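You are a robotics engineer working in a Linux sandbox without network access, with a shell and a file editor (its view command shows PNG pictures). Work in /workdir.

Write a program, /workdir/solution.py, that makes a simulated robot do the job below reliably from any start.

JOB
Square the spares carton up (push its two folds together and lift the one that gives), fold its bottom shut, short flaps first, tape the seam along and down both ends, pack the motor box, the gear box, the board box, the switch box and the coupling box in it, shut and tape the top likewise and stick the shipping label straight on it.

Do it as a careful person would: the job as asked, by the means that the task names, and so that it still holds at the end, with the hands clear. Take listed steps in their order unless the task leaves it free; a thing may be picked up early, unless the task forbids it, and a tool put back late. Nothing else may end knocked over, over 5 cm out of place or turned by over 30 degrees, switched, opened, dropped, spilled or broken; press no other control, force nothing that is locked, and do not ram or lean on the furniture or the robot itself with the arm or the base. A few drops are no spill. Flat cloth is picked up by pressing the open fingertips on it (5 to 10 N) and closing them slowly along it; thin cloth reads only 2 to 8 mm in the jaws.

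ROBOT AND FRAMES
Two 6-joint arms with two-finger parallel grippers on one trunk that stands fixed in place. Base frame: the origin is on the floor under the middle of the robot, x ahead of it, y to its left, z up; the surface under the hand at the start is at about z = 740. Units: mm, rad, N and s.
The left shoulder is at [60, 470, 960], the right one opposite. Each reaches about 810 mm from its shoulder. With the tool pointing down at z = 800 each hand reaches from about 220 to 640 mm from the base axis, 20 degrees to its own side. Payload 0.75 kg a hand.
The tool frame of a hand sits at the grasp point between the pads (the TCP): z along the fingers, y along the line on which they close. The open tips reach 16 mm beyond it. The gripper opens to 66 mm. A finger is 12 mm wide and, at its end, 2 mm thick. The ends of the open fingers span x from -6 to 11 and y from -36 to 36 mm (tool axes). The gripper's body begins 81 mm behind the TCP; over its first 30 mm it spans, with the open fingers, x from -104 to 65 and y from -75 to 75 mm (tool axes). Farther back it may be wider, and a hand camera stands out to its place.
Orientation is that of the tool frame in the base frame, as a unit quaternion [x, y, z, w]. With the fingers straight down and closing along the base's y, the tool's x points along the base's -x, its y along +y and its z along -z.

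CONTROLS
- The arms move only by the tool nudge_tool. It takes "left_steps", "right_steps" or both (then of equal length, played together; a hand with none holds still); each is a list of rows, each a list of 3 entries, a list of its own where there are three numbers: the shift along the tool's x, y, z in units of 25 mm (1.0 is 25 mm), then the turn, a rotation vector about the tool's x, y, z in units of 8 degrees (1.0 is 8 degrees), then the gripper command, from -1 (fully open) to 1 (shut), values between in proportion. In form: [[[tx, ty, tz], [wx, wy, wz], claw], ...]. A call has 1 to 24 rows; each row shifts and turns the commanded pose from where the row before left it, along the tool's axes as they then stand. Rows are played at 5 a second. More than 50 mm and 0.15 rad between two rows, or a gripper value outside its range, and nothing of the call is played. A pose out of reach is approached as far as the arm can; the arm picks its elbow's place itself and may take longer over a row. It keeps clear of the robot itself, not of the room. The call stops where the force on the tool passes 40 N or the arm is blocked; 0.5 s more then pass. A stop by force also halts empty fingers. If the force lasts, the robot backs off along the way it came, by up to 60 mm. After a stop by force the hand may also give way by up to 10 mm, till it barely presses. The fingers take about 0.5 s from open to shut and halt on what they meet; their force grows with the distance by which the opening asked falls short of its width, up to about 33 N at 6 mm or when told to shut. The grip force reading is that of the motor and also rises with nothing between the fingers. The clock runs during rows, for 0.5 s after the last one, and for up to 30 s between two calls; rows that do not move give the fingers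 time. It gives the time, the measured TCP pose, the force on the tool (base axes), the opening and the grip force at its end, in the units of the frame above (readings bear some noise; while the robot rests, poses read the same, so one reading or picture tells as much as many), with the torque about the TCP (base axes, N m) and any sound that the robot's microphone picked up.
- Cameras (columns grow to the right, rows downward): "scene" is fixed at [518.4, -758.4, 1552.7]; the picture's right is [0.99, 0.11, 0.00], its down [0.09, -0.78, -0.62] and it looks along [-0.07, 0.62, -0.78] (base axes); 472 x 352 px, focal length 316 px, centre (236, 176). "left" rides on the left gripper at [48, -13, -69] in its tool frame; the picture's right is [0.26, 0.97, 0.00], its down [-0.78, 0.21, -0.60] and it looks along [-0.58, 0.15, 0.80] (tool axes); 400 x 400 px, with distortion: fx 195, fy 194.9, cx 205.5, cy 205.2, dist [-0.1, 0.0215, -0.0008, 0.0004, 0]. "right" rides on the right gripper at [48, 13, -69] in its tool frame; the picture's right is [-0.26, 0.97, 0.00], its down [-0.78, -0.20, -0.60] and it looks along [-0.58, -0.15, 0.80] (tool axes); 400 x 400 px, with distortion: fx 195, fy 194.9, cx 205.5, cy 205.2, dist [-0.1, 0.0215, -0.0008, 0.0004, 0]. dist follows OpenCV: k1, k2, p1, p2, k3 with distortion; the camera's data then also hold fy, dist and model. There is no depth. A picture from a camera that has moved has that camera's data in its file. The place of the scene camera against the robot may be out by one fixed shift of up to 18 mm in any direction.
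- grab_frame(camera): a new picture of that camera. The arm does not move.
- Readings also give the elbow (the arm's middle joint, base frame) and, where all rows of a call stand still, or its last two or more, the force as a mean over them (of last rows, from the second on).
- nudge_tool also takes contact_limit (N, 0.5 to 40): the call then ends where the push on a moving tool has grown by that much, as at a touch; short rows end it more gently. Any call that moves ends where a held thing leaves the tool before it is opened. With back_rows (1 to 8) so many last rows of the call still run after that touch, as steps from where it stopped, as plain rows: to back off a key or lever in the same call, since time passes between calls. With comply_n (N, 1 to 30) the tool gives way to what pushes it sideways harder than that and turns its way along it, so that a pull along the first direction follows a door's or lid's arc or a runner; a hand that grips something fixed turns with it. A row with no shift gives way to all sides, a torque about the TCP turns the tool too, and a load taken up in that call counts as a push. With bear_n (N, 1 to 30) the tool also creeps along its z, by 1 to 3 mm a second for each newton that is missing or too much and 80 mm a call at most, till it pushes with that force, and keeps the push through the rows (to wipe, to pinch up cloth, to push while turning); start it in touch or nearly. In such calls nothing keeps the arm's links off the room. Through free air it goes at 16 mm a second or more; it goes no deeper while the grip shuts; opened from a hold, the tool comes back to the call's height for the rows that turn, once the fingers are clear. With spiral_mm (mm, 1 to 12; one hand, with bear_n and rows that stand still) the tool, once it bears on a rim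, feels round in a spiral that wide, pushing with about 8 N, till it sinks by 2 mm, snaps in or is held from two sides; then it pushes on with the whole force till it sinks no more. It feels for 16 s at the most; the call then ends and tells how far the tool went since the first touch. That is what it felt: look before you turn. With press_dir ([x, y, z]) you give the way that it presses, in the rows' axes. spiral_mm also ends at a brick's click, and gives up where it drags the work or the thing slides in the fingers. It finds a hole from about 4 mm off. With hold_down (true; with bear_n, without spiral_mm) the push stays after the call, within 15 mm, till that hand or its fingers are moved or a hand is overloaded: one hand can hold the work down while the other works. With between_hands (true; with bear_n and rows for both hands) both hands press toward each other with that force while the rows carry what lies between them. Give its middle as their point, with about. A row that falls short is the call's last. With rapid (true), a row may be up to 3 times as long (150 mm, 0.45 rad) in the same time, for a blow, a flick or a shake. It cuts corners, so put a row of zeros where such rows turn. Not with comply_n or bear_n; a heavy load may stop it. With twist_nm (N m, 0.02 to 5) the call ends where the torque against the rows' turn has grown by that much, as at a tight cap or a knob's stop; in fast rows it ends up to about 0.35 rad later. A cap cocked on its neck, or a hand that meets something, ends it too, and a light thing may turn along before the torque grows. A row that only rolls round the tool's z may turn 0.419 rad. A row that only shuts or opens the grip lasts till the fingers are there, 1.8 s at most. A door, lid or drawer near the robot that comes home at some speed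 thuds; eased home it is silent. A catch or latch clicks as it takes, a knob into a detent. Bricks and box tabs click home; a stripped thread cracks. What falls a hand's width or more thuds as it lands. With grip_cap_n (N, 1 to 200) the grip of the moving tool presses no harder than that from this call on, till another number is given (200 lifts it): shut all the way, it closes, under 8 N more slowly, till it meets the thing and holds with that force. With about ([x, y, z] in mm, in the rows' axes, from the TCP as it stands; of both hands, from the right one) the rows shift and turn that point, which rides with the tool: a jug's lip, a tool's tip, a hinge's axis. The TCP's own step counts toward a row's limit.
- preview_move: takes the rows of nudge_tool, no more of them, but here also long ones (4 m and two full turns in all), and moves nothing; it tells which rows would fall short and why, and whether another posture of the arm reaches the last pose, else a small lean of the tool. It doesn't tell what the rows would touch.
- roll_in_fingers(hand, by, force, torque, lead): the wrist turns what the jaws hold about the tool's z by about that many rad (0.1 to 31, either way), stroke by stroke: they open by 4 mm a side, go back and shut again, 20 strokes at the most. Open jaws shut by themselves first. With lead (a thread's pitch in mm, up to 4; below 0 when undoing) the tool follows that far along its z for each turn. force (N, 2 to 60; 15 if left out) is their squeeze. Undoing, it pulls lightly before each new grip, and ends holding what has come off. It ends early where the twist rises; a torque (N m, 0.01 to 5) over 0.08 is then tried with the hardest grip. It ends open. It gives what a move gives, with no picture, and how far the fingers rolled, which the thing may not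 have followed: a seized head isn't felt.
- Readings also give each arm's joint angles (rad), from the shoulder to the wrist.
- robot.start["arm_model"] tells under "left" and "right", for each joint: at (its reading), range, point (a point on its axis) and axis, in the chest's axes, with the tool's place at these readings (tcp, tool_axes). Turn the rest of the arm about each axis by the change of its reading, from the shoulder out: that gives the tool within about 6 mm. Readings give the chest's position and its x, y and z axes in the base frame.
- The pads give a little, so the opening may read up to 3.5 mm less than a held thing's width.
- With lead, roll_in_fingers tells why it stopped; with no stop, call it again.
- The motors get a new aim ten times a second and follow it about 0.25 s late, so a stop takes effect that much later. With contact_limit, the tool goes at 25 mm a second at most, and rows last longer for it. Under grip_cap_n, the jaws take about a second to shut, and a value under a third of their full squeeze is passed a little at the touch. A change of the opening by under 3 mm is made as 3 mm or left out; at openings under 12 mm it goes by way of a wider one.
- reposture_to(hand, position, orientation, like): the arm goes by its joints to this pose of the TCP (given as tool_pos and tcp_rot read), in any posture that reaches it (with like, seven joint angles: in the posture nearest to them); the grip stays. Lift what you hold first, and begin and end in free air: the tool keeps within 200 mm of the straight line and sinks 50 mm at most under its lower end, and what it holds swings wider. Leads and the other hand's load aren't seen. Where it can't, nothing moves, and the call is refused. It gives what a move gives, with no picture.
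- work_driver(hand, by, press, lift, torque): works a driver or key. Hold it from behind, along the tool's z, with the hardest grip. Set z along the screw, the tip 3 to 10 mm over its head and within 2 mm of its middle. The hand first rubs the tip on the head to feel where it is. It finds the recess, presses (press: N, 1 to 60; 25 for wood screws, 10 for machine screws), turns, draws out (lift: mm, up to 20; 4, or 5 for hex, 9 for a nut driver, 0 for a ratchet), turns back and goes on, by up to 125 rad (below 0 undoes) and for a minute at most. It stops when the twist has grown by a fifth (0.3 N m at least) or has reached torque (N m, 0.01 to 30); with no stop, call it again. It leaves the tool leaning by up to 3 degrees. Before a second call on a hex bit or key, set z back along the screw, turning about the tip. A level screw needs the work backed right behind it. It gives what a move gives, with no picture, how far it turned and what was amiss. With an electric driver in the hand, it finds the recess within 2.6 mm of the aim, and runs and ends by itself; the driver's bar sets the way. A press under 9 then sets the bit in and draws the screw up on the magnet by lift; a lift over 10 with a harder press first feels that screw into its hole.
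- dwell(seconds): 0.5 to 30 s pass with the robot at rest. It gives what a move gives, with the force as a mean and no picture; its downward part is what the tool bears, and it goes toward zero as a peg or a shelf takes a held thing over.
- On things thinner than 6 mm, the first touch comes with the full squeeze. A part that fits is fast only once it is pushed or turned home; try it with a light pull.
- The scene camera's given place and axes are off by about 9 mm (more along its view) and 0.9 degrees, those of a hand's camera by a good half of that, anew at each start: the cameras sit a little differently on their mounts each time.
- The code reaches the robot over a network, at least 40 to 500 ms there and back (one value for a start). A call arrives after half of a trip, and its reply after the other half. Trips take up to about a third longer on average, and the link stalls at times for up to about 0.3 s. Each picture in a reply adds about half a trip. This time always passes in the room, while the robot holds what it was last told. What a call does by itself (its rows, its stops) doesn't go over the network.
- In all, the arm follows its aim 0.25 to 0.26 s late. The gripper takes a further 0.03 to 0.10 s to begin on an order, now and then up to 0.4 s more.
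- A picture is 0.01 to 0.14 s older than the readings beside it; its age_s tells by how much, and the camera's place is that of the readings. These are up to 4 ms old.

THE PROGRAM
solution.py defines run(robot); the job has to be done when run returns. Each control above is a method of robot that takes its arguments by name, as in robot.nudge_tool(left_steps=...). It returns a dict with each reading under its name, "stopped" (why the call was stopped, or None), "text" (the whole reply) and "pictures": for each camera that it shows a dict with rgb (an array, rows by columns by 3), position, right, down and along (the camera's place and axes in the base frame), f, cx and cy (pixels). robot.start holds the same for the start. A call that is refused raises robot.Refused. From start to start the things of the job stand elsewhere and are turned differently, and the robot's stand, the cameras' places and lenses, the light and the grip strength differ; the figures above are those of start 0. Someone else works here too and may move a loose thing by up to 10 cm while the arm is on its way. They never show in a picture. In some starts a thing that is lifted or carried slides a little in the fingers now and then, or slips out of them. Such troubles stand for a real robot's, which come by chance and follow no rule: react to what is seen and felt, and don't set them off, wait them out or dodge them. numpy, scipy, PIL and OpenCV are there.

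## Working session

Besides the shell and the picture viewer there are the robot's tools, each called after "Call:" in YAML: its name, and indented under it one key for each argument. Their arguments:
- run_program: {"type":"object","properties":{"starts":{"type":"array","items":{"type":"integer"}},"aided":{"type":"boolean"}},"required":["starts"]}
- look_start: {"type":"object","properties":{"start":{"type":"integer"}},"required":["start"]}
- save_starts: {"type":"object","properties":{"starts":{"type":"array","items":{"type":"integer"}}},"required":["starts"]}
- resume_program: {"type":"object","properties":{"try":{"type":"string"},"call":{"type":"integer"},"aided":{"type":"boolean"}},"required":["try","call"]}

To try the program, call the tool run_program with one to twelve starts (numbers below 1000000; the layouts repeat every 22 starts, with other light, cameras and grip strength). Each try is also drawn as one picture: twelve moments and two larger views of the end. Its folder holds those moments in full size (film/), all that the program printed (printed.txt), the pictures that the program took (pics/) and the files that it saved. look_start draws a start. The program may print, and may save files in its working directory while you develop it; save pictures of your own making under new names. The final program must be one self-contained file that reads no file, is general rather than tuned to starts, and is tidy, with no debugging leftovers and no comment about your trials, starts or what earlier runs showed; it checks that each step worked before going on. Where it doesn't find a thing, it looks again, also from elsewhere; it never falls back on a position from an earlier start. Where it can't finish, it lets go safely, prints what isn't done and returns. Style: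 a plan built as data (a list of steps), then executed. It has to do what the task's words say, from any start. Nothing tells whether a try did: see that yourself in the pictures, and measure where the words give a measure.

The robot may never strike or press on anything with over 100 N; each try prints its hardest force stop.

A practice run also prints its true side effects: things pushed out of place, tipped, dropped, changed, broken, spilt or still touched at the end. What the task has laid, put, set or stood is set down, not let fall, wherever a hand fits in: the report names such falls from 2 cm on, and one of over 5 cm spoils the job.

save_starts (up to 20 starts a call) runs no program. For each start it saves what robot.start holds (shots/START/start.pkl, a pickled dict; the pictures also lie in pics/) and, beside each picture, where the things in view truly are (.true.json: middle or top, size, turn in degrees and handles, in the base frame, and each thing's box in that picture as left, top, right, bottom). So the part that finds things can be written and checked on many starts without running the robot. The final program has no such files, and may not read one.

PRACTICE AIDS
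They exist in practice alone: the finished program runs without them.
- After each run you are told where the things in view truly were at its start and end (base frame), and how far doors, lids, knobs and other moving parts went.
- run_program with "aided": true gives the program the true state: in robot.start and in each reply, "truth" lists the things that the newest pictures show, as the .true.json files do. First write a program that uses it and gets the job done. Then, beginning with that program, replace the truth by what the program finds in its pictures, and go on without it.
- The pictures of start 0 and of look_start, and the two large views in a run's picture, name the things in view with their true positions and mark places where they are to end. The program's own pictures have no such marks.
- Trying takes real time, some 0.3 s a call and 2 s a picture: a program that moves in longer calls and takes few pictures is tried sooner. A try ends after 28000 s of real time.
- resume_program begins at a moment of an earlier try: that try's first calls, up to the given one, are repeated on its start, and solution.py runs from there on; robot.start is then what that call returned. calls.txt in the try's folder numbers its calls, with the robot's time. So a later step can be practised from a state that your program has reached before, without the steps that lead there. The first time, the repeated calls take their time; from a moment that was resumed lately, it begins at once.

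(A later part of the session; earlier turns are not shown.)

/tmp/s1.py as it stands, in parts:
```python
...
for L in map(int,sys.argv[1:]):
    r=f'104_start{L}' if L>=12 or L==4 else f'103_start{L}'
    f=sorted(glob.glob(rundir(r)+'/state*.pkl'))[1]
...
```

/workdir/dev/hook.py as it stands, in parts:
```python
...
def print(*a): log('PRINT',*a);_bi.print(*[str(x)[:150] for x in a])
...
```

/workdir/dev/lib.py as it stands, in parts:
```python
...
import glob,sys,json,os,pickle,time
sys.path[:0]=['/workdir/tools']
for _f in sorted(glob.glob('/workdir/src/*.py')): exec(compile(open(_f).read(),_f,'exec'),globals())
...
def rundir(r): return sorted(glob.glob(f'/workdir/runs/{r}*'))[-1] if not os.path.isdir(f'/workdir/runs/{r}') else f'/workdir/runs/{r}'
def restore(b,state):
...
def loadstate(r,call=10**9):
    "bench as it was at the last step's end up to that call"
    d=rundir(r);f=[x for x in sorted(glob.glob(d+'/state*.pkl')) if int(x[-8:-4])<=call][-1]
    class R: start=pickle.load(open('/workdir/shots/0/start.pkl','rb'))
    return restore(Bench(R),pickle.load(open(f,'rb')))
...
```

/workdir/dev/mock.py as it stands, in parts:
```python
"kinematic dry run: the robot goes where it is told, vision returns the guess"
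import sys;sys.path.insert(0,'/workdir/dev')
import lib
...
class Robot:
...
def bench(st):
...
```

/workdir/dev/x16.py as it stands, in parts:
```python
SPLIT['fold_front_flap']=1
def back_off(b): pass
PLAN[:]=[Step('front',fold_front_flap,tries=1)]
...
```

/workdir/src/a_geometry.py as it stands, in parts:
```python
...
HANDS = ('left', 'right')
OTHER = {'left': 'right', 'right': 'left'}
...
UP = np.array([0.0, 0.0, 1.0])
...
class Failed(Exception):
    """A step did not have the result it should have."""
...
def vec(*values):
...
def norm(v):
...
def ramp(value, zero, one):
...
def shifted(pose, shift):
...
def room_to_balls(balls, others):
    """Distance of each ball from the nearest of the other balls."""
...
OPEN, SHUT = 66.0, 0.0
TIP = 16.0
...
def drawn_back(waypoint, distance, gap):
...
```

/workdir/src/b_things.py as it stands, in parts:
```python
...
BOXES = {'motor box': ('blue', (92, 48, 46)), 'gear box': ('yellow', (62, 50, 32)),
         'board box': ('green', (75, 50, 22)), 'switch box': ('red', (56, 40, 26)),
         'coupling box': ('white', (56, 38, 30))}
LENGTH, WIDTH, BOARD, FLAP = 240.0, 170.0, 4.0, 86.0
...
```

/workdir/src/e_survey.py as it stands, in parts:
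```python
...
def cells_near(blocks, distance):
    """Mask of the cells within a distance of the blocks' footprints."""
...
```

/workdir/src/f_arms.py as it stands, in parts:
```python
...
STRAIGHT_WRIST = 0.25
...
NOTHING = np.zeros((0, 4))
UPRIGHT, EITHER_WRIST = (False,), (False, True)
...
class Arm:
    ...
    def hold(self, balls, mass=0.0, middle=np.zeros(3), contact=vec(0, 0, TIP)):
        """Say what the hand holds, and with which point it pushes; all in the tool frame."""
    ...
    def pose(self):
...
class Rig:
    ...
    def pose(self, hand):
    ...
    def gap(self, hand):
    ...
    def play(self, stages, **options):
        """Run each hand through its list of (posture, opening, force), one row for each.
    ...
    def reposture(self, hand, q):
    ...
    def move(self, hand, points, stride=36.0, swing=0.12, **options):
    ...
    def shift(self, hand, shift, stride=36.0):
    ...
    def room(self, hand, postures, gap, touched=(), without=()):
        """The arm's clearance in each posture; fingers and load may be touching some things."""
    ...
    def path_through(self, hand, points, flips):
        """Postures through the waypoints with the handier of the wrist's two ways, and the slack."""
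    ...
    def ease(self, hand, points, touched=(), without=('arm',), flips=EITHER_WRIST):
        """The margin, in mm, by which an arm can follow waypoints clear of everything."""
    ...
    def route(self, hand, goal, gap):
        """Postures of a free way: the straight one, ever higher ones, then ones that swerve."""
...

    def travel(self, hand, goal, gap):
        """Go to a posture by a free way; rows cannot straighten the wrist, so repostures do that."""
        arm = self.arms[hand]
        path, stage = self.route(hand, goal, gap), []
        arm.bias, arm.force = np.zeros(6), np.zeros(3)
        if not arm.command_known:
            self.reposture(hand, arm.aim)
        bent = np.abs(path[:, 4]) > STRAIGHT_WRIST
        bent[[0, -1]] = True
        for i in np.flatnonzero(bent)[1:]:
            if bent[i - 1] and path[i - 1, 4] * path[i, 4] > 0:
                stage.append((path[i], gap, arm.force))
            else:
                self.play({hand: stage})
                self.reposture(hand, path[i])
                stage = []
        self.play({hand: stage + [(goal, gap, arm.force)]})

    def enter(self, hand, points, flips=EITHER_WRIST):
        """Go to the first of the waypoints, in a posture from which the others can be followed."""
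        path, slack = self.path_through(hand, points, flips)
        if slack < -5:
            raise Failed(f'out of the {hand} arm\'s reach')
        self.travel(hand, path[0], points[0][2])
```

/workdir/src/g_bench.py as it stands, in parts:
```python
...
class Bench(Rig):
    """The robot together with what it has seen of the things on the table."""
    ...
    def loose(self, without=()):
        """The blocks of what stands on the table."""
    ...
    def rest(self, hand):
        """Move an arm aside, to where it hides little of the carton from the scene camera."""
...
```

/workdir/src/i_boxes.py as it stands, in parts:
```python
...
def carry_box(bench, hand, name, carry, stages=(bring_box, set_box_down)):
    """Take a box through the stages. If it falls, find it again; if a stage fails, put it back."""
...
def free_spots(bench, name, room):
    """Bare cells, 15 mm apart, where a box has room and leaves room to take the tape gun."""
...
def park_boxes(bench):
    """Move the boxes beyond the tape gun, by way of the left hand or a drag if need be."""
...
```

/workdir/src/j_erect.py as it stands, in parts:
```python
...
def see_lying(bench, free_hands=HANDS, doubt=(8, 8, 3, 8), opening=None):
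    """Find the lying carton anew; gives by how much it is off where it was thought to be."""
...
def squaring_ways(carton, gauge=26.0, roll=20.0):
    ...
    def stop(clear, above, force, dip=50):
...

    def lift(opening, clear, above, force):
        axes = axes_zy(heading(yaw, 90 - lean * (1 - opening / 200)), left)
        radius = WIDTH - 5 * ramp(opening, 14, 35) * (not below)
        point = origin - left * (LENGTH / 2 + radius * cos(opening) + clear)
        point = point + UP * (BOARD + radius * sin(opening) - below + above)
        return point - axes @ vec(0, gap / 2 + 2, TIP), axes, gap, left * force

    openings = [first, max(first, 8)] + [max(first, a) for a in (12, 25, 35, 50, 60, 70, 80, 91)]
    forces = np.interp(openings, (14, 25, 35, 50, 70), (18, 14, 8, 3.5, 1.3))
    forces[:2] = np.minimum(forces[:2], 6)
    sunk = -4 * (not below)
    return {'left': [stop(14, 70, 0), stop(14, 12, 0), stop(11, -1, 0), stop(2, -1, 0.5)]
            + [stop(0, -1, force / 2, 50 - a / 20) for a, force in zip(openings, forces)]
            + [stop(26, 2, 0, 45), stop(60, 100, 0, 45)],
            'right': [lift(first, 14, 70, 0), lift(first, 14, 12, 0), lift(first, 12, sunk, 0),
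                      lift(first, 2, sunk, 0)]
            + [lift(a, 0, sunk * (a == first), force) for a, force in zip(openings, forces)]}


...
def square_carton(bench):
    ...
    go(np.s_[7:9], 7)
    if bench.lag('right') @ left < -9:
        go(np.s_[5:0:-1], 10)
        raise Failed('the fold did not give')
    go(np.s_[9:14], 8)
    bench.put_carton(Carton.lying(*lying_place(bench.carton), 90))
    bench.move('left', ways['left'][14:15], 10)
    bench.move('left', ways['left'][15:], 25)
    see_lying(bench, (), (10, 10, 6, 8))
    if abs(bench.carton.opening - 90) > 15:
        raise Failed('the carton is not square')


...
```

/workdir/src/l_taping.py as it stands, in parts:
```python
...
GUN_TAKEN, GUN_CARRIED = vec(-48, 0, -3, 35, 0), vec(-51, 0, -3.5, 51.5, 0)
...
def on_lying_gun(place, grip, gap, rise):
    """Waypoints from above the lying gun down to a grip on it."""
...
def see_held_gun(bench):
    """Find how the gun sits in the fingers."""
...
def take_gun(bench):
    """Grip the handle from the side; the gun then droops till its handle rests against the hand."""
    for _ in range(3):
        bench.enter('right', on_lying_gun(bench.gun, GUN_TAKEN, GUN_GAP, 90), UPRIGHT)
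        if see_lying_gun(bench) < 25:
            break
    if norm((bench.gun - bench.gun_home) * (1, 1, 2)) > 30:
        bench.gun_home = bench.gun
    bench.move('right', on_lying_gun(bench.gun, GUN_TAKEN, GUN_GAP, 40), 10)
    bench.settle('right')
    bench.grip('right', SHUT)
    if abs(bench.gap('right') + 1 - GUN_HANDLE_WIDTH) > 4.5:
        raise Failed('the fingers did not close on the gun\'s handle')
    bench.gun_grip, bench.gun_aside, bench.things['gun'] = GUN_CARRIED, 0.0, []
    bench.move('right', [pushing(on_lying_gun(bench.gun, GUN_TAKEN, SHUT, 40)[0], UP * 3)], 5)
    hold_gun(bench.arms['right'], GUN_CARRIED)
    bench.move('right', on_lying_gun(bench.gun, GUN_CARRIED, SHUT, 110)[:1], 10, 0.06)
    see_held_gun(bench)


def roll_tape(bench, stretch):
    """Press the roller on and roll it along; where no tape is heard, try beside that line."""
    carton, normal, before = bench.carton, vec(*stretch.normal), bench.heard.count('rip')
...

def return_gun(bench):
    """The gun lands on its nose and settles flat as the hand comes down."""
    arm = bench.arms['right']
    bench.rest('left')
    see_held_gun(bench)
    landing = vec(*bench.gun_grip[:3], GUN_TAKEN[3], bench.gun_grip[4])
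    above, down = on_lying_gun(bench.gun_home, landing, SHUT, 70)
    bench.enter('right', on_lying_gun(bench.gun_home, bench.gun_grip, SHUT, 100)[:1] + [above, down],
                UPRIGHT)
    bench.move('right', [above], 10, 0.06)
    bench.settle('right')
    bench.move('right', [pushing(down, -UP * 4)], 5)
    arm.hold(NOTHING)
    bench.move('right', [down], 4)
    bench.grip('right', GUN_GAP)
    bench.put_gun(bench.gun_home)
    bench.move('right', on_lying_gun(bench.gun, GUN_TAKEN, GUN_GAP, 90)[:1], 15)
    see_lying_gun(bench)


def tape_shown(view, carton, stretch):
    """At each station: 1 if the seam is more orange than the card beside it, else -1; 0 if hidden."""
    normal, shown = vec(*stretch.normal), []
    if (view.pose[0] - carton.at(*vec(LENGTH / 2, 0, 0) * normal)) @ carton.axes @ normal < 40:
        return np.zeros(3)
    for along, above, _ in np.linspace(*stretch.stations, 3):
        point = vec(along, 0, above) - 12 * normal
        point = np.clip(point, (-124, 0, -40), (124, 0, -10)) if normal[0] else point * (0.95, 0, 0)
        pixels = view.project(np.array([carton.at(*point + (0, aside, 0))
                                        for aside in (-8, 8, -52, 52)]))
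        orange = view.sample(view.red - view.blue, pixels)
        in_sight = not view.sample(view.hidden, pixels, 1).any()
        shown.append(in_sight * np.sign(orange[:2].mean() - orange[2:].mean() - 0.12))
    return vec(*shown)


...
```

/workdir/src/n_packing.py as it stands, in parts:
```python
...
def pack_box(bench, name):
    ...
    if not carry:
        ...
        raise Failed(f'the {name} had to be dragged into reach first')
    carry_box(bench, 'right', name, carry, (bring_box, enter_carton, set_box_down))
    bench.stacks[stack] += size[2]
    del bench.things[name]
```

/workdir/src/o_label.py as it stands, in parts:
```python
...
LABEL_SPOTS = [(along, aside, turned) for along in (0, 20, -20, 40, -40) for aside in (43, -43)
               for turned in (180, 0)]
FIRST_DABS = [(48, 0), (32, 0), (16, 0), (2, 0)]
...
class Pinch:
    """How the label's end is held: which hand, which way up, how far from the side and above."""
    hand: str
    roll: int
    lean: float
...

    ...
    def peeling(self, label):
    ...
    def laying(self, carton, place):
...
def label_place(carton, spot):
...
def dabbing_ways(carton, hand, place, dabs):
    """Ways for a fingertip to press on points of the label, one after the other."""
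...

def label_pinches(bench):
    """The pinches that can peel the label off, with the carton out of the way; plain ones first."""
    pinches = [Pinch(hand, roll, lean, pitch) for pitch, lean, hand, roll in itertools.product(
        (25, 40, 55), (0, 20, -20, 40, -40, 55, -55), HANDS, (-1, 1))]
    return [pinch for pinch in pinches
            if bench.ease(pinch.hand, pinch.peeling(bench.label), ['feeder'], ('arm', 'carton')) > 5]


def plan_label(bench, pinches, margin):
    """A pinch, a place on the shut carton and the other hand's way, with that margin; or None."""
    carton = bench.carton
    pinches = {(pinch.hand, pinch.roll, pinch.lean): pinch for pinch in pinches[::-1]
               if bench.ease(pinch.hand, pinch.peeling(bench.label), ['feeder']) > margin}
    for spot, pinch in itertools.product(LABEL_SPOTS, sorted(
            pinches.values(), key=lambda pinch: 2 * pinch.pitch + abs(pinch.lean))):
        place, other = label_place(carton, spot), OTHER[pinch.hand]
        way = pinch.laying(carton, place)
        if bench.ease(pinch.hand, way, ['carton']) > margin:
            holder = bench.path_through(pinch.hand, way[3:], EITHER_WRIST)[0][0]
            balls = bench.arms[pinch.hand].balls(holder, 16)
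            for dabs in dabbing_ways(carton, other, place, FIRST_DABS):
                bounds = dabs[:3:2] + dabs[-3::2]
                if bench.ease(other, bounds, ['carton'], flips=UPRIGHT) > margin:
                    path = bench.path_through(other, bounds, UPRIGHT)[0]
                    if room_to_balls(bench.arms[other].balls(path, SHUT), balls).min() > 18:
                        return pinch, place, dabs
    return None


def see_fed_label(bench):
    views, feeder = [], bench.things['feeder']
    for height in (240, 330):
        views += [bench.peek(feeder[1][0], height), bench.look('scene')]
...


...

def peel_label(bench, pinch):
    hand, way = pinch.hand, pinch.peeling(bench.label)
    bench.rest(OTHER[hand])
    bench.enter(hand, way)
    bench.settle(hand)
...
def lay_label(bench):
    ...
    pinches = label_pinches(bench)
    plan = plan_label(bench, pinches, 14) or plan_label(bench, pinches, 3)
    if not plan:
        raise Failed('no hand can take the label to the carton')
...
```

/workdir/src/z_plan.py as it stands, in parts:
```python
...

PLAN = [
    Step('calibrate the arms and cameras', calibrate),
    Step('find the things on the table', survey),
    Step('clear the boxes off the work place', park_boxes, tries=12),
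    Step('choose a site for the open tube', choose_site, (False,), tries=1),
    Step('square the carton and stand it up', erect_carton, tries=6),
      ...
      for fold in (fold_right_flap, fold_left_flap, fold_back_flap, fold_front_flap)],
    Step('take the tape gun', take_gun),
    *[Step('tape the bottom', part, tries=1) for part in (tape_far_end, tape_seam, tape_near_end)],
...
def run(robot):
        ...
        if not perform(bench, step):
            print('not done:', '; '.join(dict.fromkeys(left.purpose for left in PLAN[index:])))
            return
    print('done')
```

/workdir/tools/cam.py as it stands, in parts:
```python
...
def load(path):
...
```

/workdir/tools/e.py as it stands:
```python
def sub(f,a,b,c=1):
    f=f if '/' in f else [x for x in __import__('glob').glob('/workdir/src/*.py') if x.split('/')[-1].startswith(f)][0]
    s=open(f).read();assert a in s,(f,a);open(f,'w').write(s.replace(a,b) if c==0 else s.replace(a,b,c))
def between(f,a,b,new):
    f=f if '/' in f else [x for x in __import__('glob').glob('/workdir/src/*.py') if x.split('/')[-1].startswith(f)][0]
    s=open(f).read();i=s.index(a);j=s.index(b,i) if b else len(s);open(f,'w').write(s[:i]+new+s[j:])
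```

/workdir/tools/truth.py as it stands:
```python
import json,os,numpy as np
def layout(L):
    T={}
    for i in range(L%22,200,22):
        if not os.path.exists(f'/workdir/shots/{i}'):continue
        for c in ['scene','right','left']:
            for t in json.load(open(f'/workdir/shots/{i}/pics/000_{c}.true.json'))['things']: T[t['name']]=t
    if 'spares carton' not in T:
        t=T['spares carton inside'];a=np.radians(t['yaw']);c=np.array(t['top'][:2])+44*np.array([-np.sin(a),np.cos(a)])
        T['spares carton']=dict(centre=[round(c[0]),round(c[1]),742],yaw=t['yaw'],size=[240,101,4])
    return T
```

```bash
cd /workdir; cat src/i_boxes.py
```

```text
# ------------------------------------------------------------ steps: boxes

# The widest side to grip and the cants to try, from the safest kind of grip to the riskiest.
GRIP_STYLES = ((53, (0,)), (53, (10, -10)), (58, (0,)), (63, (0,)))


def loosened(width):
    """The opening that lets a box go; a change by under 3 mm from it to OPEN would be left out."""
    return OPEN if width > 53 else min(width + 13, OPEN - 4)


def size_of(box):
    return 2 * np.linalg.norm(box[1:], axis=1)


def frame_of(box):
    return box[0], box[1:].T * 2 / size_of(box)


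def moved(box, shift):
    return np.vstack([box[0] + shift, box[1:]])


def box_grips(size, widest):
    """Tool poses in a box's frame, with the width they grip: upright ones first."""
    leans = (0, 12, -12, 24, -24, 34, -34, 44, -44, 54, -54)
    for lean, side, sign in itertools.product(leans, (1, 0), (1, -1)):
        if size[side] < widest:
            jaws = np.eye(3)[side] * sign
            axes = axes_zy(cross(UP, jaws) * sin(lean) - UP * cos(lean), jaws)
            height = max(size[2] - 20, 5.5 + TIP * cos(lean) + 6 * abs(sin(lean)))
            yield (UP * (height - size[2] / 2), axes), size[side]


def onto(box, grip, gap, rise, cant=0.0):
    """Waypoints from above a box down to a grip on it; cant tips the jaws' line."""
    position, level = compose(frame_of(box), grip)
    axes = spin(cross(level[:, 1], UP) * np.radians(cant)) @ level
    position = position + UP * abs(cant) * 0.35 - level[:, 1] * (level[:, 1] @ axes[:, 2]) * TIP
    return [(position + UP * rise, axes, gap), (position, axes, gap)]


def grip_ease(bench, hand, name, way):
    return bench.ease(hand, way, bench.ground(), ('arm', name), UPRIGHT)


@dataclass
class Carry:
    """How a box is to be gripped, and where it is to be set down from how high."""
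    grip: tuple
    width: float
    cant: float
    place: np.ndarray
    rise: float


def plan_carry(bench, hand, name, places, styles=GRIP_STYLES, rise=60.0, leeway=6.0,
               touched=('table',)):
    """The easiest grip with which the box can go to the first of the places, or None."""
    box, without = bench.things[name][0], ('arm', name)
    for widest, cants in styles:
        grips = [(grip, width, cant) for grip, width in box_grips(size_of(box), widest)
                 for cant in cants
                 if grip_ease(bench, hand, name, onto(box, grip, OPEN, 70, cant)) > 4]
        for (grip, width, cant), place in itertools.product(grips, places):
            above, down = onto(place, grip, loosened(width), rise)
            sway = cross(down[1][:, 1], UP) * 9
            way = [above, down, shifted(down, sway), shifted(down, -sway)]
            if bench.ease(hand, way, touched, without, UPRIGHT) > leeway:
                return Carry(grip, width, cant, place, rise)
    return None


def search_box(bench, name):
    """Look for a box that is not where it was, from ever more places."""
    last, views, (a, b, c) = bench.things[name][0][0], [], BOXES[name][1]
    ways_up = [(a, b, c), (a, c, b), (b, c, a)]
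    for offset in (0, -170, 170, -400, 400, -650):
        target = vec(np.clip(last[0], 380, 560), np.clip(last[1] + offset, -950, 350), TABLE)
        views += [bench.peek(target), bench.look('scene')]
        if any(bench.see_box(name, views, reach, ways_up) for reach in (130, 900)):
            return
    raise Failed(f'the {name} is not to be seen')


def line_up(bench, hand, name, carry, leeway):
    """Look at the box from just above it; gives the waypoints down to it if it has stayed."""
    box = bench.things[name][0]
    if not bench.see_box(name, [bench.look(hand)], 60, [size_of(box)]):
        search_box(bench, name)
        raise Failed(f'the {name} was not where it had been')
    seen = bench.things[name][0]
    seen[1:3] *= np.sign(seen[1] @ box[1])
    way = onto(seen, carry.grip, OPEN, 62, carry.cant)
    if np.abs(corners(seen) - corners(box)).max() > leeway or grip_ease(bench, hand, name, way) < 1:
        raise Failed(f'the {name} has been moved')
    return way


def take_box(bench, hand, name, carry):
    """Line the hand up with the box, make sure that it lies still, grip it and lift it."""
    arm, way = bench.arms[hand], onto(bench.things[name][0], carry.grip, OPEN, 70, carry.cant)
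    bench.make_way(hand, way)
    bench.enter(hand, way, UPRIGHT)
    bench.move(hand, line_up(bench, hand, name, carry, 22)[:1], 9)
    down = line_up(bench, hand, name, carry, 7)[1]
    bench.move(hand, [shifted(down, UP * 42)], 9)
    bench.settle(hand)
    bench.move(hand, [down], 8)
    if norm(bench.lag(hand)) > 8:
        raise Failed(f'the fingers did not get round the {name}')
    bench.grip(hand, SHUT)
    if abs(bench.gap(hand) + 1 - carry.width) > 4.5:
        raise Failed(f'the fingers did not close on the {name}')
    size = size_of(bench.things[name][0])
    middle, axes = invert(carry.grip)
    ends = np.linspace(-1, 1, 3)[:, None] * axes[:, 0] * (size[0] - size[1]) / 2
    arm.hold(np.insert(middle + ends, 3, np.hypot(*size[1:]) / 2 + 2, axis=1))
    bench.shift(hand, UP * 75, 15)


def check_held(bench, hand, name, carry):
    if abs(bench.gap(hand) + 1 - carry.width) > 5:
        raise Slipped(f'the {name} is gone from the fingers')


def bring_box(bench, hand, name, carry):
    way = onto(carry.place, carry.grip, SHUT, carry.rise)
    bench.make_way(hand, way)
    bench.enter(hand, way, UPRIGHT)
    bench.settle(hand)
    check_held(bench, hand, name, carry)


def set_box_down(bench, hand, name, carry):
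    above, down = onto(carry.place, carry.grip, SHUT, carry.rise)
    bench.move(hand, [shifted(down, UP * 16)], 16)
    check_held(bench, hand, name, carry)
    bench.move(hand, [shifted(down, UP * -2.5)], 5)
    bench.grip(hand, loosened(carry.width))
    bench.arms[hand].hold(NOTHING)
    bench.shift(hand, UP * 30, 10)
    bench.shift(hand, UP * (carry.rise - 28), 25)


def carry_box(bench, hand, name, carry, stages=(bring_box, set_box_down)):
    """Take a box through the stages. If it falls, find it again; if a stage fails, put it back."""
    take_box(bench, hand, name, carry)
    origin, bench.things[name] = bench.things[name][0], []
    try:
        for stage in stages:
            stage(bench, hand, name, carry)
        bench.things[name] = [carry.place]
    except Slipped:
        bench.things[name] = [box_block(size_of(origin), *bench.pose(hand)[0][:2], 0)]
        back_off(bench)
        search_box(bench, name)
        raise
    except Failed:
        try:
            if len(bench.arms[hand].held):
                bench.shift(hand, UP * max(0, carry.place[0, 2] + carry.rise - bench.pose(hand)[0][2]))
                for stage in (bring_box, set_box_down):
                    stage(bench, hand, name, replace(carry, place=origin, rise=70.0))
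        finally:
            bench.things[name] = [origin]
        raise


def drag_tracks(bench, name, hands):
    """Tracks for a box, each as its gain, a half edge, a shift and whether it pushes the carton."""
    box, obstacles = bench.things[name][0], bench.loose([name, *bench.ground()]) + [PLATFORM]

    def worth(place):
        within_reach = any(grip_ease(bench, hand, name, onto(place, grip, OPEN, 70)) > 8
                           for hand in hands for grip, _ in box_grips(size_of(place), OPEN - 3))
        return (200 * within_reach + min(room_between([place], obstacles), 50)
                - min(norm(place[0] - SHOULDER[hand]) for hand in hands) / 2)

    least, at_first = min(room_between([box], obstacles), 10) - 5, worth(box)
    for edge, skew, length in itertools.product([*box[1:3], *-box[1:3]], (0, 20, -20),
                                                (60, 100, 140)):
        shift = yawed(skew) @ unit(edge) * length
        track = [moved(box, shift * share) for share in (0.2, 0.4, 0.6, 0.8, 1)]
        if room_between(track, obstacles) > least and cell_value(bench.depth, track[-1][0])[0] > 55:
            push = np.mean([room_between([place], bench.things['carton']) < 12 for place in track])
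            gain = worth(track[-1]) - at_first - abs(skew) / 4 - length * (0.2 + 2 * push)
            yield gain, edge, shift, push > 0


def hooking_ways(hand, box, edge, shift, beyond):
    """Ways for the shut fingers to reach over a box, or onto it, and to drag it along."""
    start = box[0] + box[3] - UP * 12 - edge - unit(edge) * beyond
    end = start + shift + unit(edge) * max(beyond - 8, 0)
    for lean, aside, roll in itertools.product((0, 25, 38, 48), (0, 30, -30), (0, 180, 90, 270)):
        toward = bearing(start - SHOULDER[hand]) + aside
        axes = axes_zy(heading(toward, 90 - lean), heading(toward + 90)) @ yawed(roll)
        yield [(point - axes[:, 2] * TIP, axes, SHUT)
               for point in (start + UP * 60, start, end, end - unit(edge) * 10 + UP * 60)]


def plan_drag(bench, name, hands):
    """The hand, its way, the box's shift and whether it pushes the carton, for the best drag."""
    drags = [(gain + beyond * 2, edge, shift, pushes, beyond)
             for gain, edge, shift, pushes in drag_tracks(bench, name, hands) if gain > 0
             for beyond in (22, 12, -18)]
    for _, edge, shift, pushes, beyond in sorted(drags, key=lambda drag: -drag[0]):
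        for hand in hands:
            for way in hooking_ways(hand, bench.things[name][0], edge, shift, beyond):
                if bench.ease(hand, way, [name, *bench.ground()], flips=UPRIGHT) > 4:
                    return hand, way, shift, pushes
    raise Failed(f'the {name} is out of reach')


def drag_box(bench, name, hands):
    """Drag a box that no grip reaches to a handier place; it may have to push the flat carton."""
    search_box(bench, name)
    hand, way, shift, pushes = plan_drag(bench, name, hands)
    bench.make_way(hand, way)
    bench.enter(hand, way, UPRIGHT)
    bench.settle(hand)
    bench.move(hand, way[1:], 8)
    bench.things[name] = [moved(bench.things[name][0], shift)]
    search_box(bench, name)
    if pushes:
        see_lying(bench, doubt=(25, 25, 10, 2))


def free_spots(bench, name, room):
    """Bare cells, 15 mm apart, where a box has room and leaves room to take the tape gun."""
    radius = norm(size_of(bench.things[name][0])[:2]) / 2
    free = (bench.depth > radius + 5) & (smooth(bench.clear.astype(np.float32), 60) > 0.9)
    free &= ~cells_near(bench.loose([name]), room) & ~cells_near(bench.things['gun'], radius + 36)
    free &= ~cells_near(bench.things['gun'][:1], radius + 54)
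    return GRID[::3, ::3][free[::3, ::3]]


def parking_places(bench, name):
    """Places beyond the tape gun, nearest to the right arm first."""
    size, shoulder = size_of(bench.things[name][0]), SHOULDER['right'][:2]
    spots = [spot for spot in free_spots(bench, name, 62) if spot[1] < bench.gun[1]]
    spots.sort(key=lambda spot: norm(spot - shoulder))
    return [box_block(size, *spot, bearing(spot - shoulder) + more)
            for spot in spots[:40] for more in (0, 180, 90, 270)]


def relay_places(bench, name):
    """Places between the arms, from which the right hand can take the box on."""
    size = size_of(bench.things[name][0])
    spots = sorted(free_spots(bench, name, 68), key=lambda spot: norm(spot - (300, 0)))
    return [box_block(size, *spot, bearing(spot - SHOULDER['right'][:2]) + more)
            for spot in spots[:30] for more in (0, 180)]


def parked(bench, name):
    return bench.things[name][0][0][1] < bench.gun[1] - 40


def plan_parking(bench, names):
    """A hand, one of the boxes and how to carry it on its way to be parked; or None."""
    for style, hand, name in itertools.product(GRIP_STYLES, HANDS[::-1], names):
        places = (parking_places if hand == 'right' else relay_places)(bench, name)
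        carry = plan_carry(bench, hand, name, places, [style])
        if carry:
            return hand, name, carry
    return None


def park_boxes(bench):
    """Move the boxes beyond the tape gun, by way of the left hand or a drag if need be."""
    for _ in range(3 * len(BOXES)):
        names = sorted((name for name in BOXES if not parked(bench, name)),
                       key=lambda name: norm(bench.things[name][0][0] - SHOULDER['right']))
        if not names:
            return
        plan = plan_parking(bench, names)
        if not plan:
            drag_box(bench, names[0], HANDS[::-1])
            continue
        carry_box(bench, *plan)
        if plan[0] == 'left':
            bench.rest('left')
    raise Failed('the boxes do not get parked')
```

```bash
cd /workdir; grep -h "RIPS" runs/10[345]_*/log.txt | sed 's/.*grip//' | awk 'NR%3==1' | tr '\n' ' ' | cut -c1-2500; echo; grep -h "PRINT" runs/10[45]_*/log.txt | sed 's/[0-9.-]\+/N/g' | cut -c1-130 | sort | uniq -c | sort -rn | grep -v "not done"
```

```text
 [-55.   -0.3  -2.8  41.9  -3. ]  [-50.   -1.4  -1.5  42.3  -2. ]  [-50.6  -0.4  -5.5  53.9  -0.6]  [-51.7  -0.6  -3.4  54.   -0.9]  [-51.5  -1.2  -5.5  50.8  -0.9]  [-47.   -0.2  -3.   38.3  -0.1]  [-49.9  -0.2  -4.1  39.7  -0.1]  [-52.   -1.3  -3.2  50.3  -1.4]  [-53.5  -0.9  -6.   52.1  -1.3]  [-62.2   0.7 -24.6  39.   -5.3]  [-51.3  -1.2   0.4  36.9  -1.3]  [-51.2  -0.5  -1.5  35.8  -0.3]  [-49.8   0.1  -1.1  35.3  -0.3] 

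     14 PRINT trouble in "clear the boxes off the work place": the gear box has been moved
     12 PRINT trouble in "clear the boxes off the work place": out of reach: board box
     10 PRINT trouble in "clear the boxes off the work place": the coupling box has been moved
      7 PRINT trouble in "clear the boxes off the work place": the coupling box was not where it had been
      6 PRINT trouble in "square the carton and stand it up": the carton does not show where or as it should be
      6 PRINT trouble in "clear the boxes off the work place": out of reach: switch box
      6 PRINT trouble in "clear the boxes off the work place": out of reach: gear box
      4 PRINT trouble in "fold the bottom shut": stopped in row N (left hand): the force on the tool passed its limit at N N (the readings
      4 PRINT trouble in "clear the boxes off the work place": the switch box has been moved
      4 PRINT trouble in "clear the boxes off the work place": the boxes do not get parked
      4 PRINT trouble in "clear the boxes off the work place": the board box has been moved
      4 PRINT done
      3 PRINT trouble in "fold the bottom shut": stopped in row N (left hand): the held thing left the tool; the commanded pose is now the
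      3 PRINT trouble in "find the things on the table": not found: feeder
      2 PRINT trouble in "press the label down": the label does not show on the carton
      2 PRINT trouble in "clear the boxes off the work place": the fingers did not close on the board box
      1 PRINT trouble in "tape the bottom": the tape does not stick
      1 PRINT trouble in "tape the bottom": the roller does not meet the carton where it should
      1 PRINT trouble in "square the carton and stand it up": the fingers did not get the flap
      1 PRINT trouble in "pack the switch box": the switch box was not where it had been
      1 PRINT trouble in "pack the motor box": the motor box has been moved
      1 PRINT trouble in "pack the gear box": the gear box has been moved
      1 PRINT trouble in "lay the label on": there is no label on the feeder
      1 PRINT trouble in "lay the label on": refused: it found no way there; nothing moved
      1 PRINT trouble in "fold the top shut": stopped in row N (left hand): the held thing left the tool; the commanded pose is now the me
      1 PRINT trouble in "clear the boxes off the work place": the switch box was not where it had been
      1 PRINT trouble in "clear the boxes off the work place": the motor box was not where it had been
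      1 PRINT trouble in "clear the boxes off the work place": the motor box has been moved
      1 PRINT trouble in "clear the boxes off the work place": the fingers did not get round the coupling box
      1 PRINT trouble in "clear the boxes off the work place": the fingers did not close on the switch box
      1 PRINT trouble in "clear the boxes off the work place": the fingers did not close on the motor box
      1 PRINT trouble in "clear the boxes off the work place": the fingers did not close on the gear box
      1 PRINT trouble in "clear the boxes off the work place": the fingers did not close on the coupling box
      1 PRINT trouble in "clear the boxes off the work place": stopped in row N (right hand): the held thing left the tool; the commanded 
      1 PRINT trouble in "clear the boxes off the work place": stopped in row N (left hand): the force on the tool passed its limit at N N
      1 PRINT trouble in "choose a site for packing": no room to stand the carton
```

```bash
cd /workdir; cat > /tmp/ed2.py <<'EOF'
import sys;sys.path.insert(0,'/workdir/tools')
from e import *
# squaring
sub('j_',"return point - axes @ vec(0, gap / 2 + 2, TIP), axes, gap, left * force",
"return (point - axes @ vec(0, gap / 2 + 2, TIP), axes, gap,\n                left * force - UP * 4 * ramp(opening, 70, 90))")
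sub('j_',"70, 80, 91)]","70, 80, 94)]")
sub('j_',"[stop(26, 2, 0, 45), stop(60, 100, 0, 45)]","[stop(40, 2, 0, 45), stop(64, 100, 0, 45)]")
sub('j_',"""    see_lying(bench, (), (10, 10, 6, 8))
    if abs(bench.carton.opening - 90) > 15:
""","""    if see_lying(bench, (), (10, 10, 6, 8)) > 45 or abs(bench.carton.opening - 90) > 15:
""")
# travel
between('f_','    def travel(','    def enter(','''    def travel(self, hand, goal, gap):
        """Go to a posture by a free way; rows cannot straighten the wrist, so repostures do that."""
        arm = self.arms[hand]
        path, stage = self.route(hand, goal, gap), []
        arm.bias, arm.force = np.zeros(6), np.zeros(3)
        if not arm.command_known:
            self.reposture(hand, arm.aim)
        bent = np.abs(path[:, 4]) > STRAIGHT_WRIST
        bent[[0, -1]] = True
        for i in np.flatnonzero(bent)[1:]:
            if arm.command_known and bent[i - 1] and path[i - 1, 4] * path[i, 4] > 0:
                stage.append((path[i], gap, arm.force))
                continue
            self.play({hand: stage})
            stage = []
            try:
                self.reposture(hand, path[i])
            except Failed as trouble:
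                if i == len(path) - 1 or not str(trouble).startswith('refused'):
                    raise
        self.play({hand: stage + [(goal, gap, arm.force)]})

''')
# label
sub('o_','''    """How the label's end is held: which hand, which way up, how far from the side and above."""
    hand: str
''','''    """How the label's end is held: hand and wrist, which way up, how far from the side and above."""
    hand: str
    flips: tuple
''')
between('o_','def label_pinches','def see_fed_label','''def label_pinches(bench):
    """The pinches that can peel the label off, with the carton out of the way; plain ones first."""
    pinches = [Pinch(hand, (flipped,), roll, lean, pitch)
               for pitch, lean, hand, roll, flipped in itertools.product(
                   (25, 40, 55), (0, 20, -20, 40, -40, 55, -55), HANDS, (-1, 1), EITHER_WRIST)]
    return [pinch for pinch in pinches if bench.ease(
        pinch.hand, pinch.peeling(bench.label), ['feeder'], ('arm', 'carton'), pinch.flips) > 5]


def plan_label(bench, pinches, margin):
    """A pinch, a place on the shut carton and the other hand's way, with that margin; or None."""
    carton = bench.carton
    pinches = {(pinch.hand, pinch.flips, pinch.roll, pinch.lean): pinch for pinch in pinches[::-1]
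               if bench.ease(pinch.hand, pinch.peeling(bench.label), ['feeder'],
                             flips=pinch.flips) > margin}
    for spot, pinch in itertools.product(LABEL_SPOTS, sorted(
            pinches.values(), key=lambda pinch: 2 * pinch.pitch + abs(pinch.lean))):
        place, other = label_place(carton, spot), OTHER[pinch.hand]
        way = pinch.laying(carton, place)
        if bench.ease(pinch.hand, way, ['carton'], flips=pinch.flips) > margin:
            holder = bench.path_through(pinch.hand, way[3:], pinch.flips)[0][0]
            balls = bench.arms[pinch.hand].balls(holder, 16)
            for dabs in dabbing_ways(carton, other, place, FIRST_DABS):
                bounds = dabs[:3:2] + dabs[-3::2]
                if bench.ease(other, bounds, ['carton'], flips=UPRIGHT) > margin:
                    path = bench.path_through(other, bounds, UPRIGHT)[0]
                    if room_to_balls(bench.arms[other].balls(path, SHUT), balls).min() > 18:
                        return pinch, place, dabs
    return None


''')
sub('o_','''    bench.rest(OTHER[hand])
    bench.enter(hand, way)''','''    bench.rest(OTHER[hand])
    bench.enter(hand, way, pinch.flips)''')
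sub('o_','''    peel_label(bench, pinch)
    bench.enter(hand, way)''','''    peel_label(bench, pinch)
    bench.enter(hand, way, pinch.flips)''')
# gun
sub('l_','''    bench.move('right', on_lying_gun(bench.gun, GUN_CARRIED, SHUT, 110)[:1], 10, 0.06)
    see_held_gun(bench)
''','''    bench.move('right', on_lying_gun(bench.gun, GUN_CARRIED, SHUT, 110)[:1], 10, 0.06)
    see_held_gun(bench)
    if norm(bench.gun_grip[:3] - GUN_CARRIED[:3]) > 12:
        lay_gun_down(bench)
        raise Failed('the gun sat badly in the fingers')
''')
sub('l_','''def return_gun(bench):
    """The gun lands on its nose and settles flat as the hand comes down."""
    arm = bench.arms['right']
    bench.rest('left')
    see_held_gun(bench)
''','''def lay_gun_down(bench):
    """The gun lands on its nose and settles flat as the hand comes down."""
    arm = bench.arms['right']
    see_held_gun(bench)
''')
sub('l_','''def tape_shown(''','''def return_gun(bench):
    bench.rest('left')
    if not bench.things['gun']:
        lay_gun_down(bench)


def tape_shown(''')
# plan
between('z_','def back_off','PLAN = [','''def back_off(bench, hands=HANDS):
    """Let go of the carton and take the hands out of the way; a hand with a load stays."""
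    for hand in hands:
        arm = bench.arms[hand]
        try:
            if len(arm.held) and bench.gap(hand) > 5:
                continue
            arm.hold(NOTHING)
            if bench.room(hand, arm.aim, OPEN) < 25:
                here = bench.pose(hand)
                bench.move(hand, [drawn_back(here, 0, max(arm.gap, 30))] * 2
                           + [shifted(drawn_back(here, 70, max(arm.gap, 30)), UP * 30)], 15)
            bench.rest(hand)
        except Failed as trouble:
            print(f'the {hand} hand could not back off: {trouble}')


def give_up(bench, steps):
    """Put the tape gun back if it is in the hand, and say what is left undone."""
    try:
        if bench.arms['right'].mass:
            bench.shift('right', UP * 70, 10)
            lay_gun_down(bench)
    except Failed as trouble:
        print(f'the tape gun could not be put back: {trouble}')
    back_off(bench)
    print('not done:', '; '.join(dict.fromkeys(step.purpose for step in steps)))


@dataclass
class Step:
    """A part of the job; after a try that fails, the given hands back off."""
    purpose: str
    action: callable
    arguments: tuple = ()
    tries: int = 3
    hands: tuple = HANDS


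''')
sub('z_',"Step('take the tape gun', take_gun),","Step('take the tape gun', take_gun, hands=('right',)),",0)
sub('z_',"""            back_off(bench)
    return False""","""            back_off(bench, step.hands)
    return False""")
sub('z_',"""            print('not done:', '; '.join(dict.fromkeys(left.purpose for left in PLAN[index:])))
""","""            give_up(bench, PLAN[index:])
""")
sub('n_',"""    carry_box(bench, 'right', name, carry, (bring_box, enter_carton, set_box_down))
""","""    try:
        carry_box(bench, 'right', name, carry, (bring_box, enter_carton, set_box_down))
    except Failed:
        offset = (bench.things[name][0][0] - bench.carton.centre) @ bench.carton.axes
        if abs(offset[0]) > LENGTH / 2 or abs(offset[1]) > WIDTH / 2:
            raise
        print(f'the {name} slipped into the carton')
""")
EOF
python /tmp/ed2.py; python dev/mk.py; (timeout 560 python /tmp/s1.py 0 1 2 3 4 5 6 7 8 9 10 > /tmp/o1.txt 2>&1 &  timeout 560 python /tmp/s1.py 11 12 13 14 15 16 17 18 19 20 21 > /tmp/o2.txt 2>&1; wait); cat /tmp/o1.txt /tmp/o2.txt | cut -c1-200
```

```text
2960 lines
0 [ 443. -194.  128.] {} | [ 461. -201.  124.] {0: 13} 30
1 [ 449. -192.  129.] {} | [ 457. -209.  122.] {0: 11, 1: 11} 30
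2 [ 444. -192.  129.] {} | [ 459. -205.  124.] {} 30
3 [ 445. -183.  130.] {} | [ 454. -207.  123.] {0: 13} 30
4 [ 445. -194.  129.] {} | [ 460. -204.  123.] {} 30
5 [ 445. -193.  129.] {} | [ 457. -206.  123.] {} 30
6 [ 449. -190.  129.] {} | [ 459. -205.  123.] {} 30
7 [ 439. -198.  128.] {} | [ 462. -202.  124.] {} 30
8 [ 446. -192.  128.] {} | [ 462. -203.  124.] {7: 13} 30
9 [ 446. -179.  130.] {} | [ 448. -179.  127.] {0: 10, 1: 13} 30
10 [ 445. -194.  129.] {} | [ 428. -214.  121.] {0: 10} 8
11 [ 445. -194.  129.] {} | [ 458. -202.  124.] {0: 13} 30
12 [ 429. -206.  127.] {} | [ 411. -221.  121.] {0: 10, 1: 12, 6: 12} 30
13 [ 437. -198.  128.] {} | [ 458. -201.  124.] {0: 12} 14
14 [ 446. -190.  129.] {} | [ 409. -234.  118.] {0: 10, 1: 11, 'edge': 12} 30
15 [ 448. -192.  129.] {} | [ 441. -217.  121.] {0: 11, 1: 12} 30
16 [ 472. -185.  127.] {0: 7, 9: 10, 'edge': 7} | [ 471. -198.  124.] {0: 9, 1: 13, 7: 9, 'edge': 8} 14
17 [ 440. -198.  128.] {} | [ 442. -218.  122.] {0: 11, 1: 11} 14
18 [ 442. -194.  128.] {} | [ 458. -205.  123.] {} 30
19 [ 432. -203.  127.] {} | [ 442. -213.  122.] {0: 11} 30
20 [ 445. -190.  129.] {} | [ 459. -205.  123.] {} 30
21 FAILED Failed('the boxes do not get parked')
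```

```bash
cd /workdir; cat > /tmp/ed3.py <<'EOF'
import sys;sys.path.insert(0,'/workdir/tools')
from e import *
sub('o_',"""    plan = plan_label(bench, pinches, 14) or plan_label(bench, pinches, 3)
""","""    plan = (plan_label(bench, pinches, 14) or plan_label(bench, pinches, 3)
            or plan_label(bench, [replace(pinch, flips=EITHER_WRIST) for pinch in pinches], 0))
""")
EOF
python /tmp/ed3.py; python dev/mk.py; sed -i "s/r=f'104_start{L}' if L>=12 or L==4 else f'103_start{L}'/r=f'105_start{L}' if glob.glob(f'\/workdir\/runs\/105_start{L}') else f'104_start{L}' if L>=12 or L==4 else f'103_start{L}'/" /tmp/s1.py; (timeout 500 python /tmp/s1.py 21 > /tmp/o1.txt 2>&1 & timeout 500 python dev/mock.py 0 10 16 21 > /tmp/o2.txt 2>&1; wait); cat /tmp/o1.txt; tail -30 /tmp/o2.txt | cut -c1-200; ls runs | grep 105
```

```text
2961 lines
21 FAILED Failed('the boxes do not get parked')
peek left [121.6 -11.8  95.7]
peek right [-83.3  94.3  90.9]
peek left [122.1  -5.2  95.7]
peek right [-86.8  91.9  90.1]
0 park_ 193/2 choos 0/9 erect 67/2 flare 21/0 fold_ 45/0 fold_ 9/0 fold_ 24/0 fold_ 16/0 take_ 13/0 tape_ 18/0 tape_ 42/0 tape_ 19/0 retur 23/0 mend_ 18/0 choos 0/9 turn_ 50/0 flare 23/0 pack_ 32/0 pa
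   command 61 off right
peek left [121.7 -11.   95.7]
peek right [-83.9  93.7  91. ]
   command 55 off left
peek left [122.   -6.4  95.7]
peek right [-87.1  91.2  90.4]
10 park_ 206/2 choos 0/10 erect 68/2 flare 21/0 fold_ 44/0 fold_ 9/0 fold_ 24/0 fold_ 16/0 take_ 13/0 tape_ 18/0 tape_ 42/0 tape_ 19/0 retur 23/0 mend_ 18/0 choos 0/26 turn_ 51/0 flare 24/0 pack_ 34/0
   command 59 off right
peek left [121.9  -7.9  95.7]
peek right [-84.1  93.6  90.8]
peek left [122.2  -3.6  95.6]
peek right [-86.9  91.8  90. ]
16 park_ 228/2 choos 0/7 erect 67/1 flare 20/0 fold_ 45/0 fold_ 9/0 fold_ 24/0 fold_ 16/0 take_ 13/0 tape_ 18/0 tape_ 42/0 tape_ 19/0 retur 23/0 mend_ 18/0 choos 0/10 turn_ 50/0 flare 23/0 pack_ 31/0 
   command 64 off right
peek left [121.7 -11.   95.7]
peek right [-83.9  93.7  91. ]
   command 55 off left
peek left [121.9  -8.8  95.7]
peek right [-85.   93.5  90.1]
21 park_ 170/1 choos 0/11 erect 99/4 flare 22/0 fold_ 47/0 fold_ 9/0 fold_ 24/0 fold_ 16/0 take_ 13/0 tape_ 18/0 tape_ 42/0 tape_ 19/0 retur 23/0 mend_ 19/0 choos 0/23 turn_ 52/0 flare 24/0 pack_ 34/0
105_start1
105_start10
105_start12
105_start13
105_start14
105_start16
105_start18
105_start19
105_start20
105_start21
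105_start4
105_start8
```

```bash
cd /workdir; cat > /tmp/s2.py <<'EOF'
import sys;sys.path.insert(0,'/workdir/dev')
import mock,lib
from mock import *
lib.search_box=lambda b,n:None
r=sys.argv[1]
f=sorted(glob.glob(rundir(r)+'/state*.pkl'))[1]
R=Robot(0);b=R.b=restore(Bench(R),pickle.load(open(f,'rb')))
print(b.gun,{n:b.things[n][0][0].round() for n in BOXES})
pp=lib.plan_parking
def plan_parking(b,names):
    p=pp(b,names);print(names,p and (p[0],p[1],p[2].place[0].round()));return p
lib.plan_parking=plan_parking
try: lib.park_boxes(b)
except Exception as e: print(repr(e))
EOF
python /tmp/s2.py 105_start21 | cut -c1-200
```

```text
[ 469.7 -748.6   10.1] {'motor box': array([ 307., -135.,  763.]), 'gear box': array([334.,   8., 756.]), 'board box': array([402., -93., 751.]), 'switch box': array([521., -60., 753.]), 'coupling box
['motor box', 'board box', 'gear box', 'switch box', 'coupling box'] ('right', 'motor box', array([ 315., -915.,  763.]))
['board box', 'gear box', 'switch box', 'coupling box'] ('right', 'board box', array([ 435., -885.,  751.]))
['gear box', 'switch box', 'coupling box'] ('right', 'gear box', array([ 405., -990.,  756.]))
['switch box', 'coupling box'] ('right', 'coupling box', array([ 525., -945.,  755.]))
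['switch box'] ('left', 'switch box', array([300.,   0., 753.]))
['switch box'] ('left', 'switch box', array([300.,   0., 753.]))
['switch box'] ('left', 'switch box', array([300.,   0., 753.]))
['switch box'] ('left', 'switch box', array([300.,   0., 753.]))
['switch box'] ('left', 'switch box', array([300.,   0., 753.]))
['switch box'] ('left', 'switch box', array([300.,   0., 753.]))
['switch box'] ('left', 'switch box', array([300.,   0., 753.]))
['switch box'] ('left', 'switch box', array([300.,   0., 753.]))
['switch box'] ('left', 'switch box', array([300.,   0., 753.]))
['switch box'] ('left', 'switch box', array([300.,   0., 753.]))
['switch box'] ('left', 'switch box', array([300.,   0., 753.]))
Failed('the boxes do not get parked')
```

```bash
cd /workdir; cat /tmp/b5.py; cat >> /tmp/s2.py <<'EOF'
name='switch box'
for room in (62,50,42):
    s=free_spots(b,name,room);print(room,[tuple(p.astype(int)) for p in s if p[1]<b.gun[1]+120][:60])
img=np.zeros(b.depth.shape+(3,),np.uint8);img[...,0]=(b.depth>0)*90+(b.depth>40)*60;img[...,1]=b.clear*120;img[cells_near(b.loose(),1)]=255
cv2.imwrite('v/a.png',cv2.resize(img[::-1,::-1],None,fx=2,fy=2,interpolation=0))
EOF
python /tmp/s2.py 105_start21 | tail -3| sed 's/np.int64//g' | cut -c1-900
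```

```text
exec(open('/workdir/dev/lib.py').read())
done={}
for d in sorted(glob.glob('/workdir/runs/10[2345]_start*'))[::-1]:
    run=os.path.basename(d);L=int(run.split('start')[1])%22
    if L in done or L%2!=int(sys.argv[1]): continue
    log=open(d+'/log.txt').read();import re
    m=re.search(r'== clear the boxes.*call (\d+)',log)
    if not m: continue
    n=int(m[1]);n0=int(re.search(r'== find the things.*call (\d+)',log)[1]);b=loadstate(run,n);V=runviews(run,b,n0+1,n)
    miss=take_stock(b,V);done[L]=1;out=[]
    T=b.truth;err=[round(norm(b.things[x][0][0][:2]-T[x]['centre'][:2])) for x in BOXES if x in T and x in b.things]
    for order in (list(BOXES),list(BOXES)[::-1]):
        c=copy.copy(b);c.things=dict(b.things);o=[]
        for name in order:
            P=parking_places(c,name)
            if not P: o.append(None);continue
            c.things[name]=[P[0]];o.append(round(norm(P[0][0][:2]-SHOULDER['right'][:2])))
        out.append(o)
    print(L,run,miss,err,b.gun,out,flush=True)
62 [((300), (-690)), ((300), (-675)), ((300), (-660)), ((300), (-645)), ((315), (-690)), ((315), (-675)), ((315), (-660)), ((315), (-645)), ((330), (-675)), ((330), (-660)), ((345), (-675)), ((345), (-660)), ((360), (-675)), ((360), (-660)), ((495), (-1050)), ((510), (-1050)), ((525), (-1050)), ((540), (-1050)), ((555), (-1050)), ((570), (-1050)), ((570), (-1035)), ((585), (-1050)), ((585), (-1035)), ((585), (-1020)), ((600), (-1050)), ((600), (-1035)), ((600), (-1020)), ((600), (-1005)), ((615), (-1050)), ((615), (-1035)), ((615), (-1020)), ((630), (-1050)), ((630), (-1035)), ((630), (-1020)), ((630), (-870)), ((630), (-645)), ((645), (-1050)), ((645), (-1035)), ((645), (-885)), ((645), (-870)), ((645), (-855)), ((645), (-645)), ((645), (-630)), ((660), (-900)), ((660), (-885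)), ((660), (-870)), ((660), (-855)), ((660), (-660)), ((660), (-645)), ((660), (-630)), ((675), (-915)), ((675),
50 [((300), (-1020)), ((300), (-690)), ((300), (-675)), ((300), (-660)), ((300), (-645)), ((300), (-630)), ((315), (-1020)), ((315), (-690)), ((315), (-675)), ((315), (-660)), ((315), (-645)), ((315), (-630)), ((330), (-675)), ((330), (-660)), ((330), (-645)), ((345), (-675)), ((345), (-660)), ((345), (-645)), ((360), (-675)), ((360), (-660)), ((360), (-645)), ((375), (-660)), ((465), (-1050)), ((480), (-1050)), ((495), (-1050)), ((495), (-1035)), ((495), (-1020)), ((510), (-1050)), ((510), (-1035)), ((525), (-1050)), ((525), (-1035)), ((540), (-1050)), ((540), (-1035)), ((555), (-1050)), ((555), (-1035)), ((570), (-1050)), ((570), (-1035)), ((570), (-1020)), ((585), (-1050)), ((585), (-1035)), ((585), (-1020)), ((585), (-1005)), ((600), (-1050)), ((600), (-1035)), ((600), (-1020)), ((600), (-1005)), ((615), (-1050)), ((615), (-1035)), ((615), (-1020)), ((630), (-1050)), ((630), (-1035))
42 [((300), (-1020)), ((300), (-1005)), ((300), (-690)), ((300), (-675)), ((300), (-660)), ((300), (-645)), ((300), (-630)), ((315), (-1020)), ((315), (-690)), ((315), (-675)), ((315), (-660)), ((315), (-645)), ((315), (-630)), ((330), (-675)), ((330), (-660)), ((330), (-645)), ((330), (-630)), ((345), (-675)), ((345), (-660)), ((345), (-645)), ((345), (-630)), ((360), (-675)), ((360), (-660)), ((360), (-645)), ((375), (-660)), ((375), (-645)), ((450), (-1050)), ((465), (-1050)), ((480), (-1050)), ((480), (-1035)), ((495), (-1050)), ((495), (-1035)), ((495), (-1020)), ((510), (-1050)), ((510), (-1035)), ((510), (-1020)), ((525), (-1050)), ((525), (-1035)), ((540), (-1050)), ((540), (-1035)), ((540), (-870)), ((555), (-1050)), ((555), (-1035)), ((555), (-1020)), ((570), (-1050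)), ((570), (-1035)), ((570), (-1020)), ((570), (-1005)), ((585), (-1050)), ((585), (-1035)), ((585), (-1020)), ((
```

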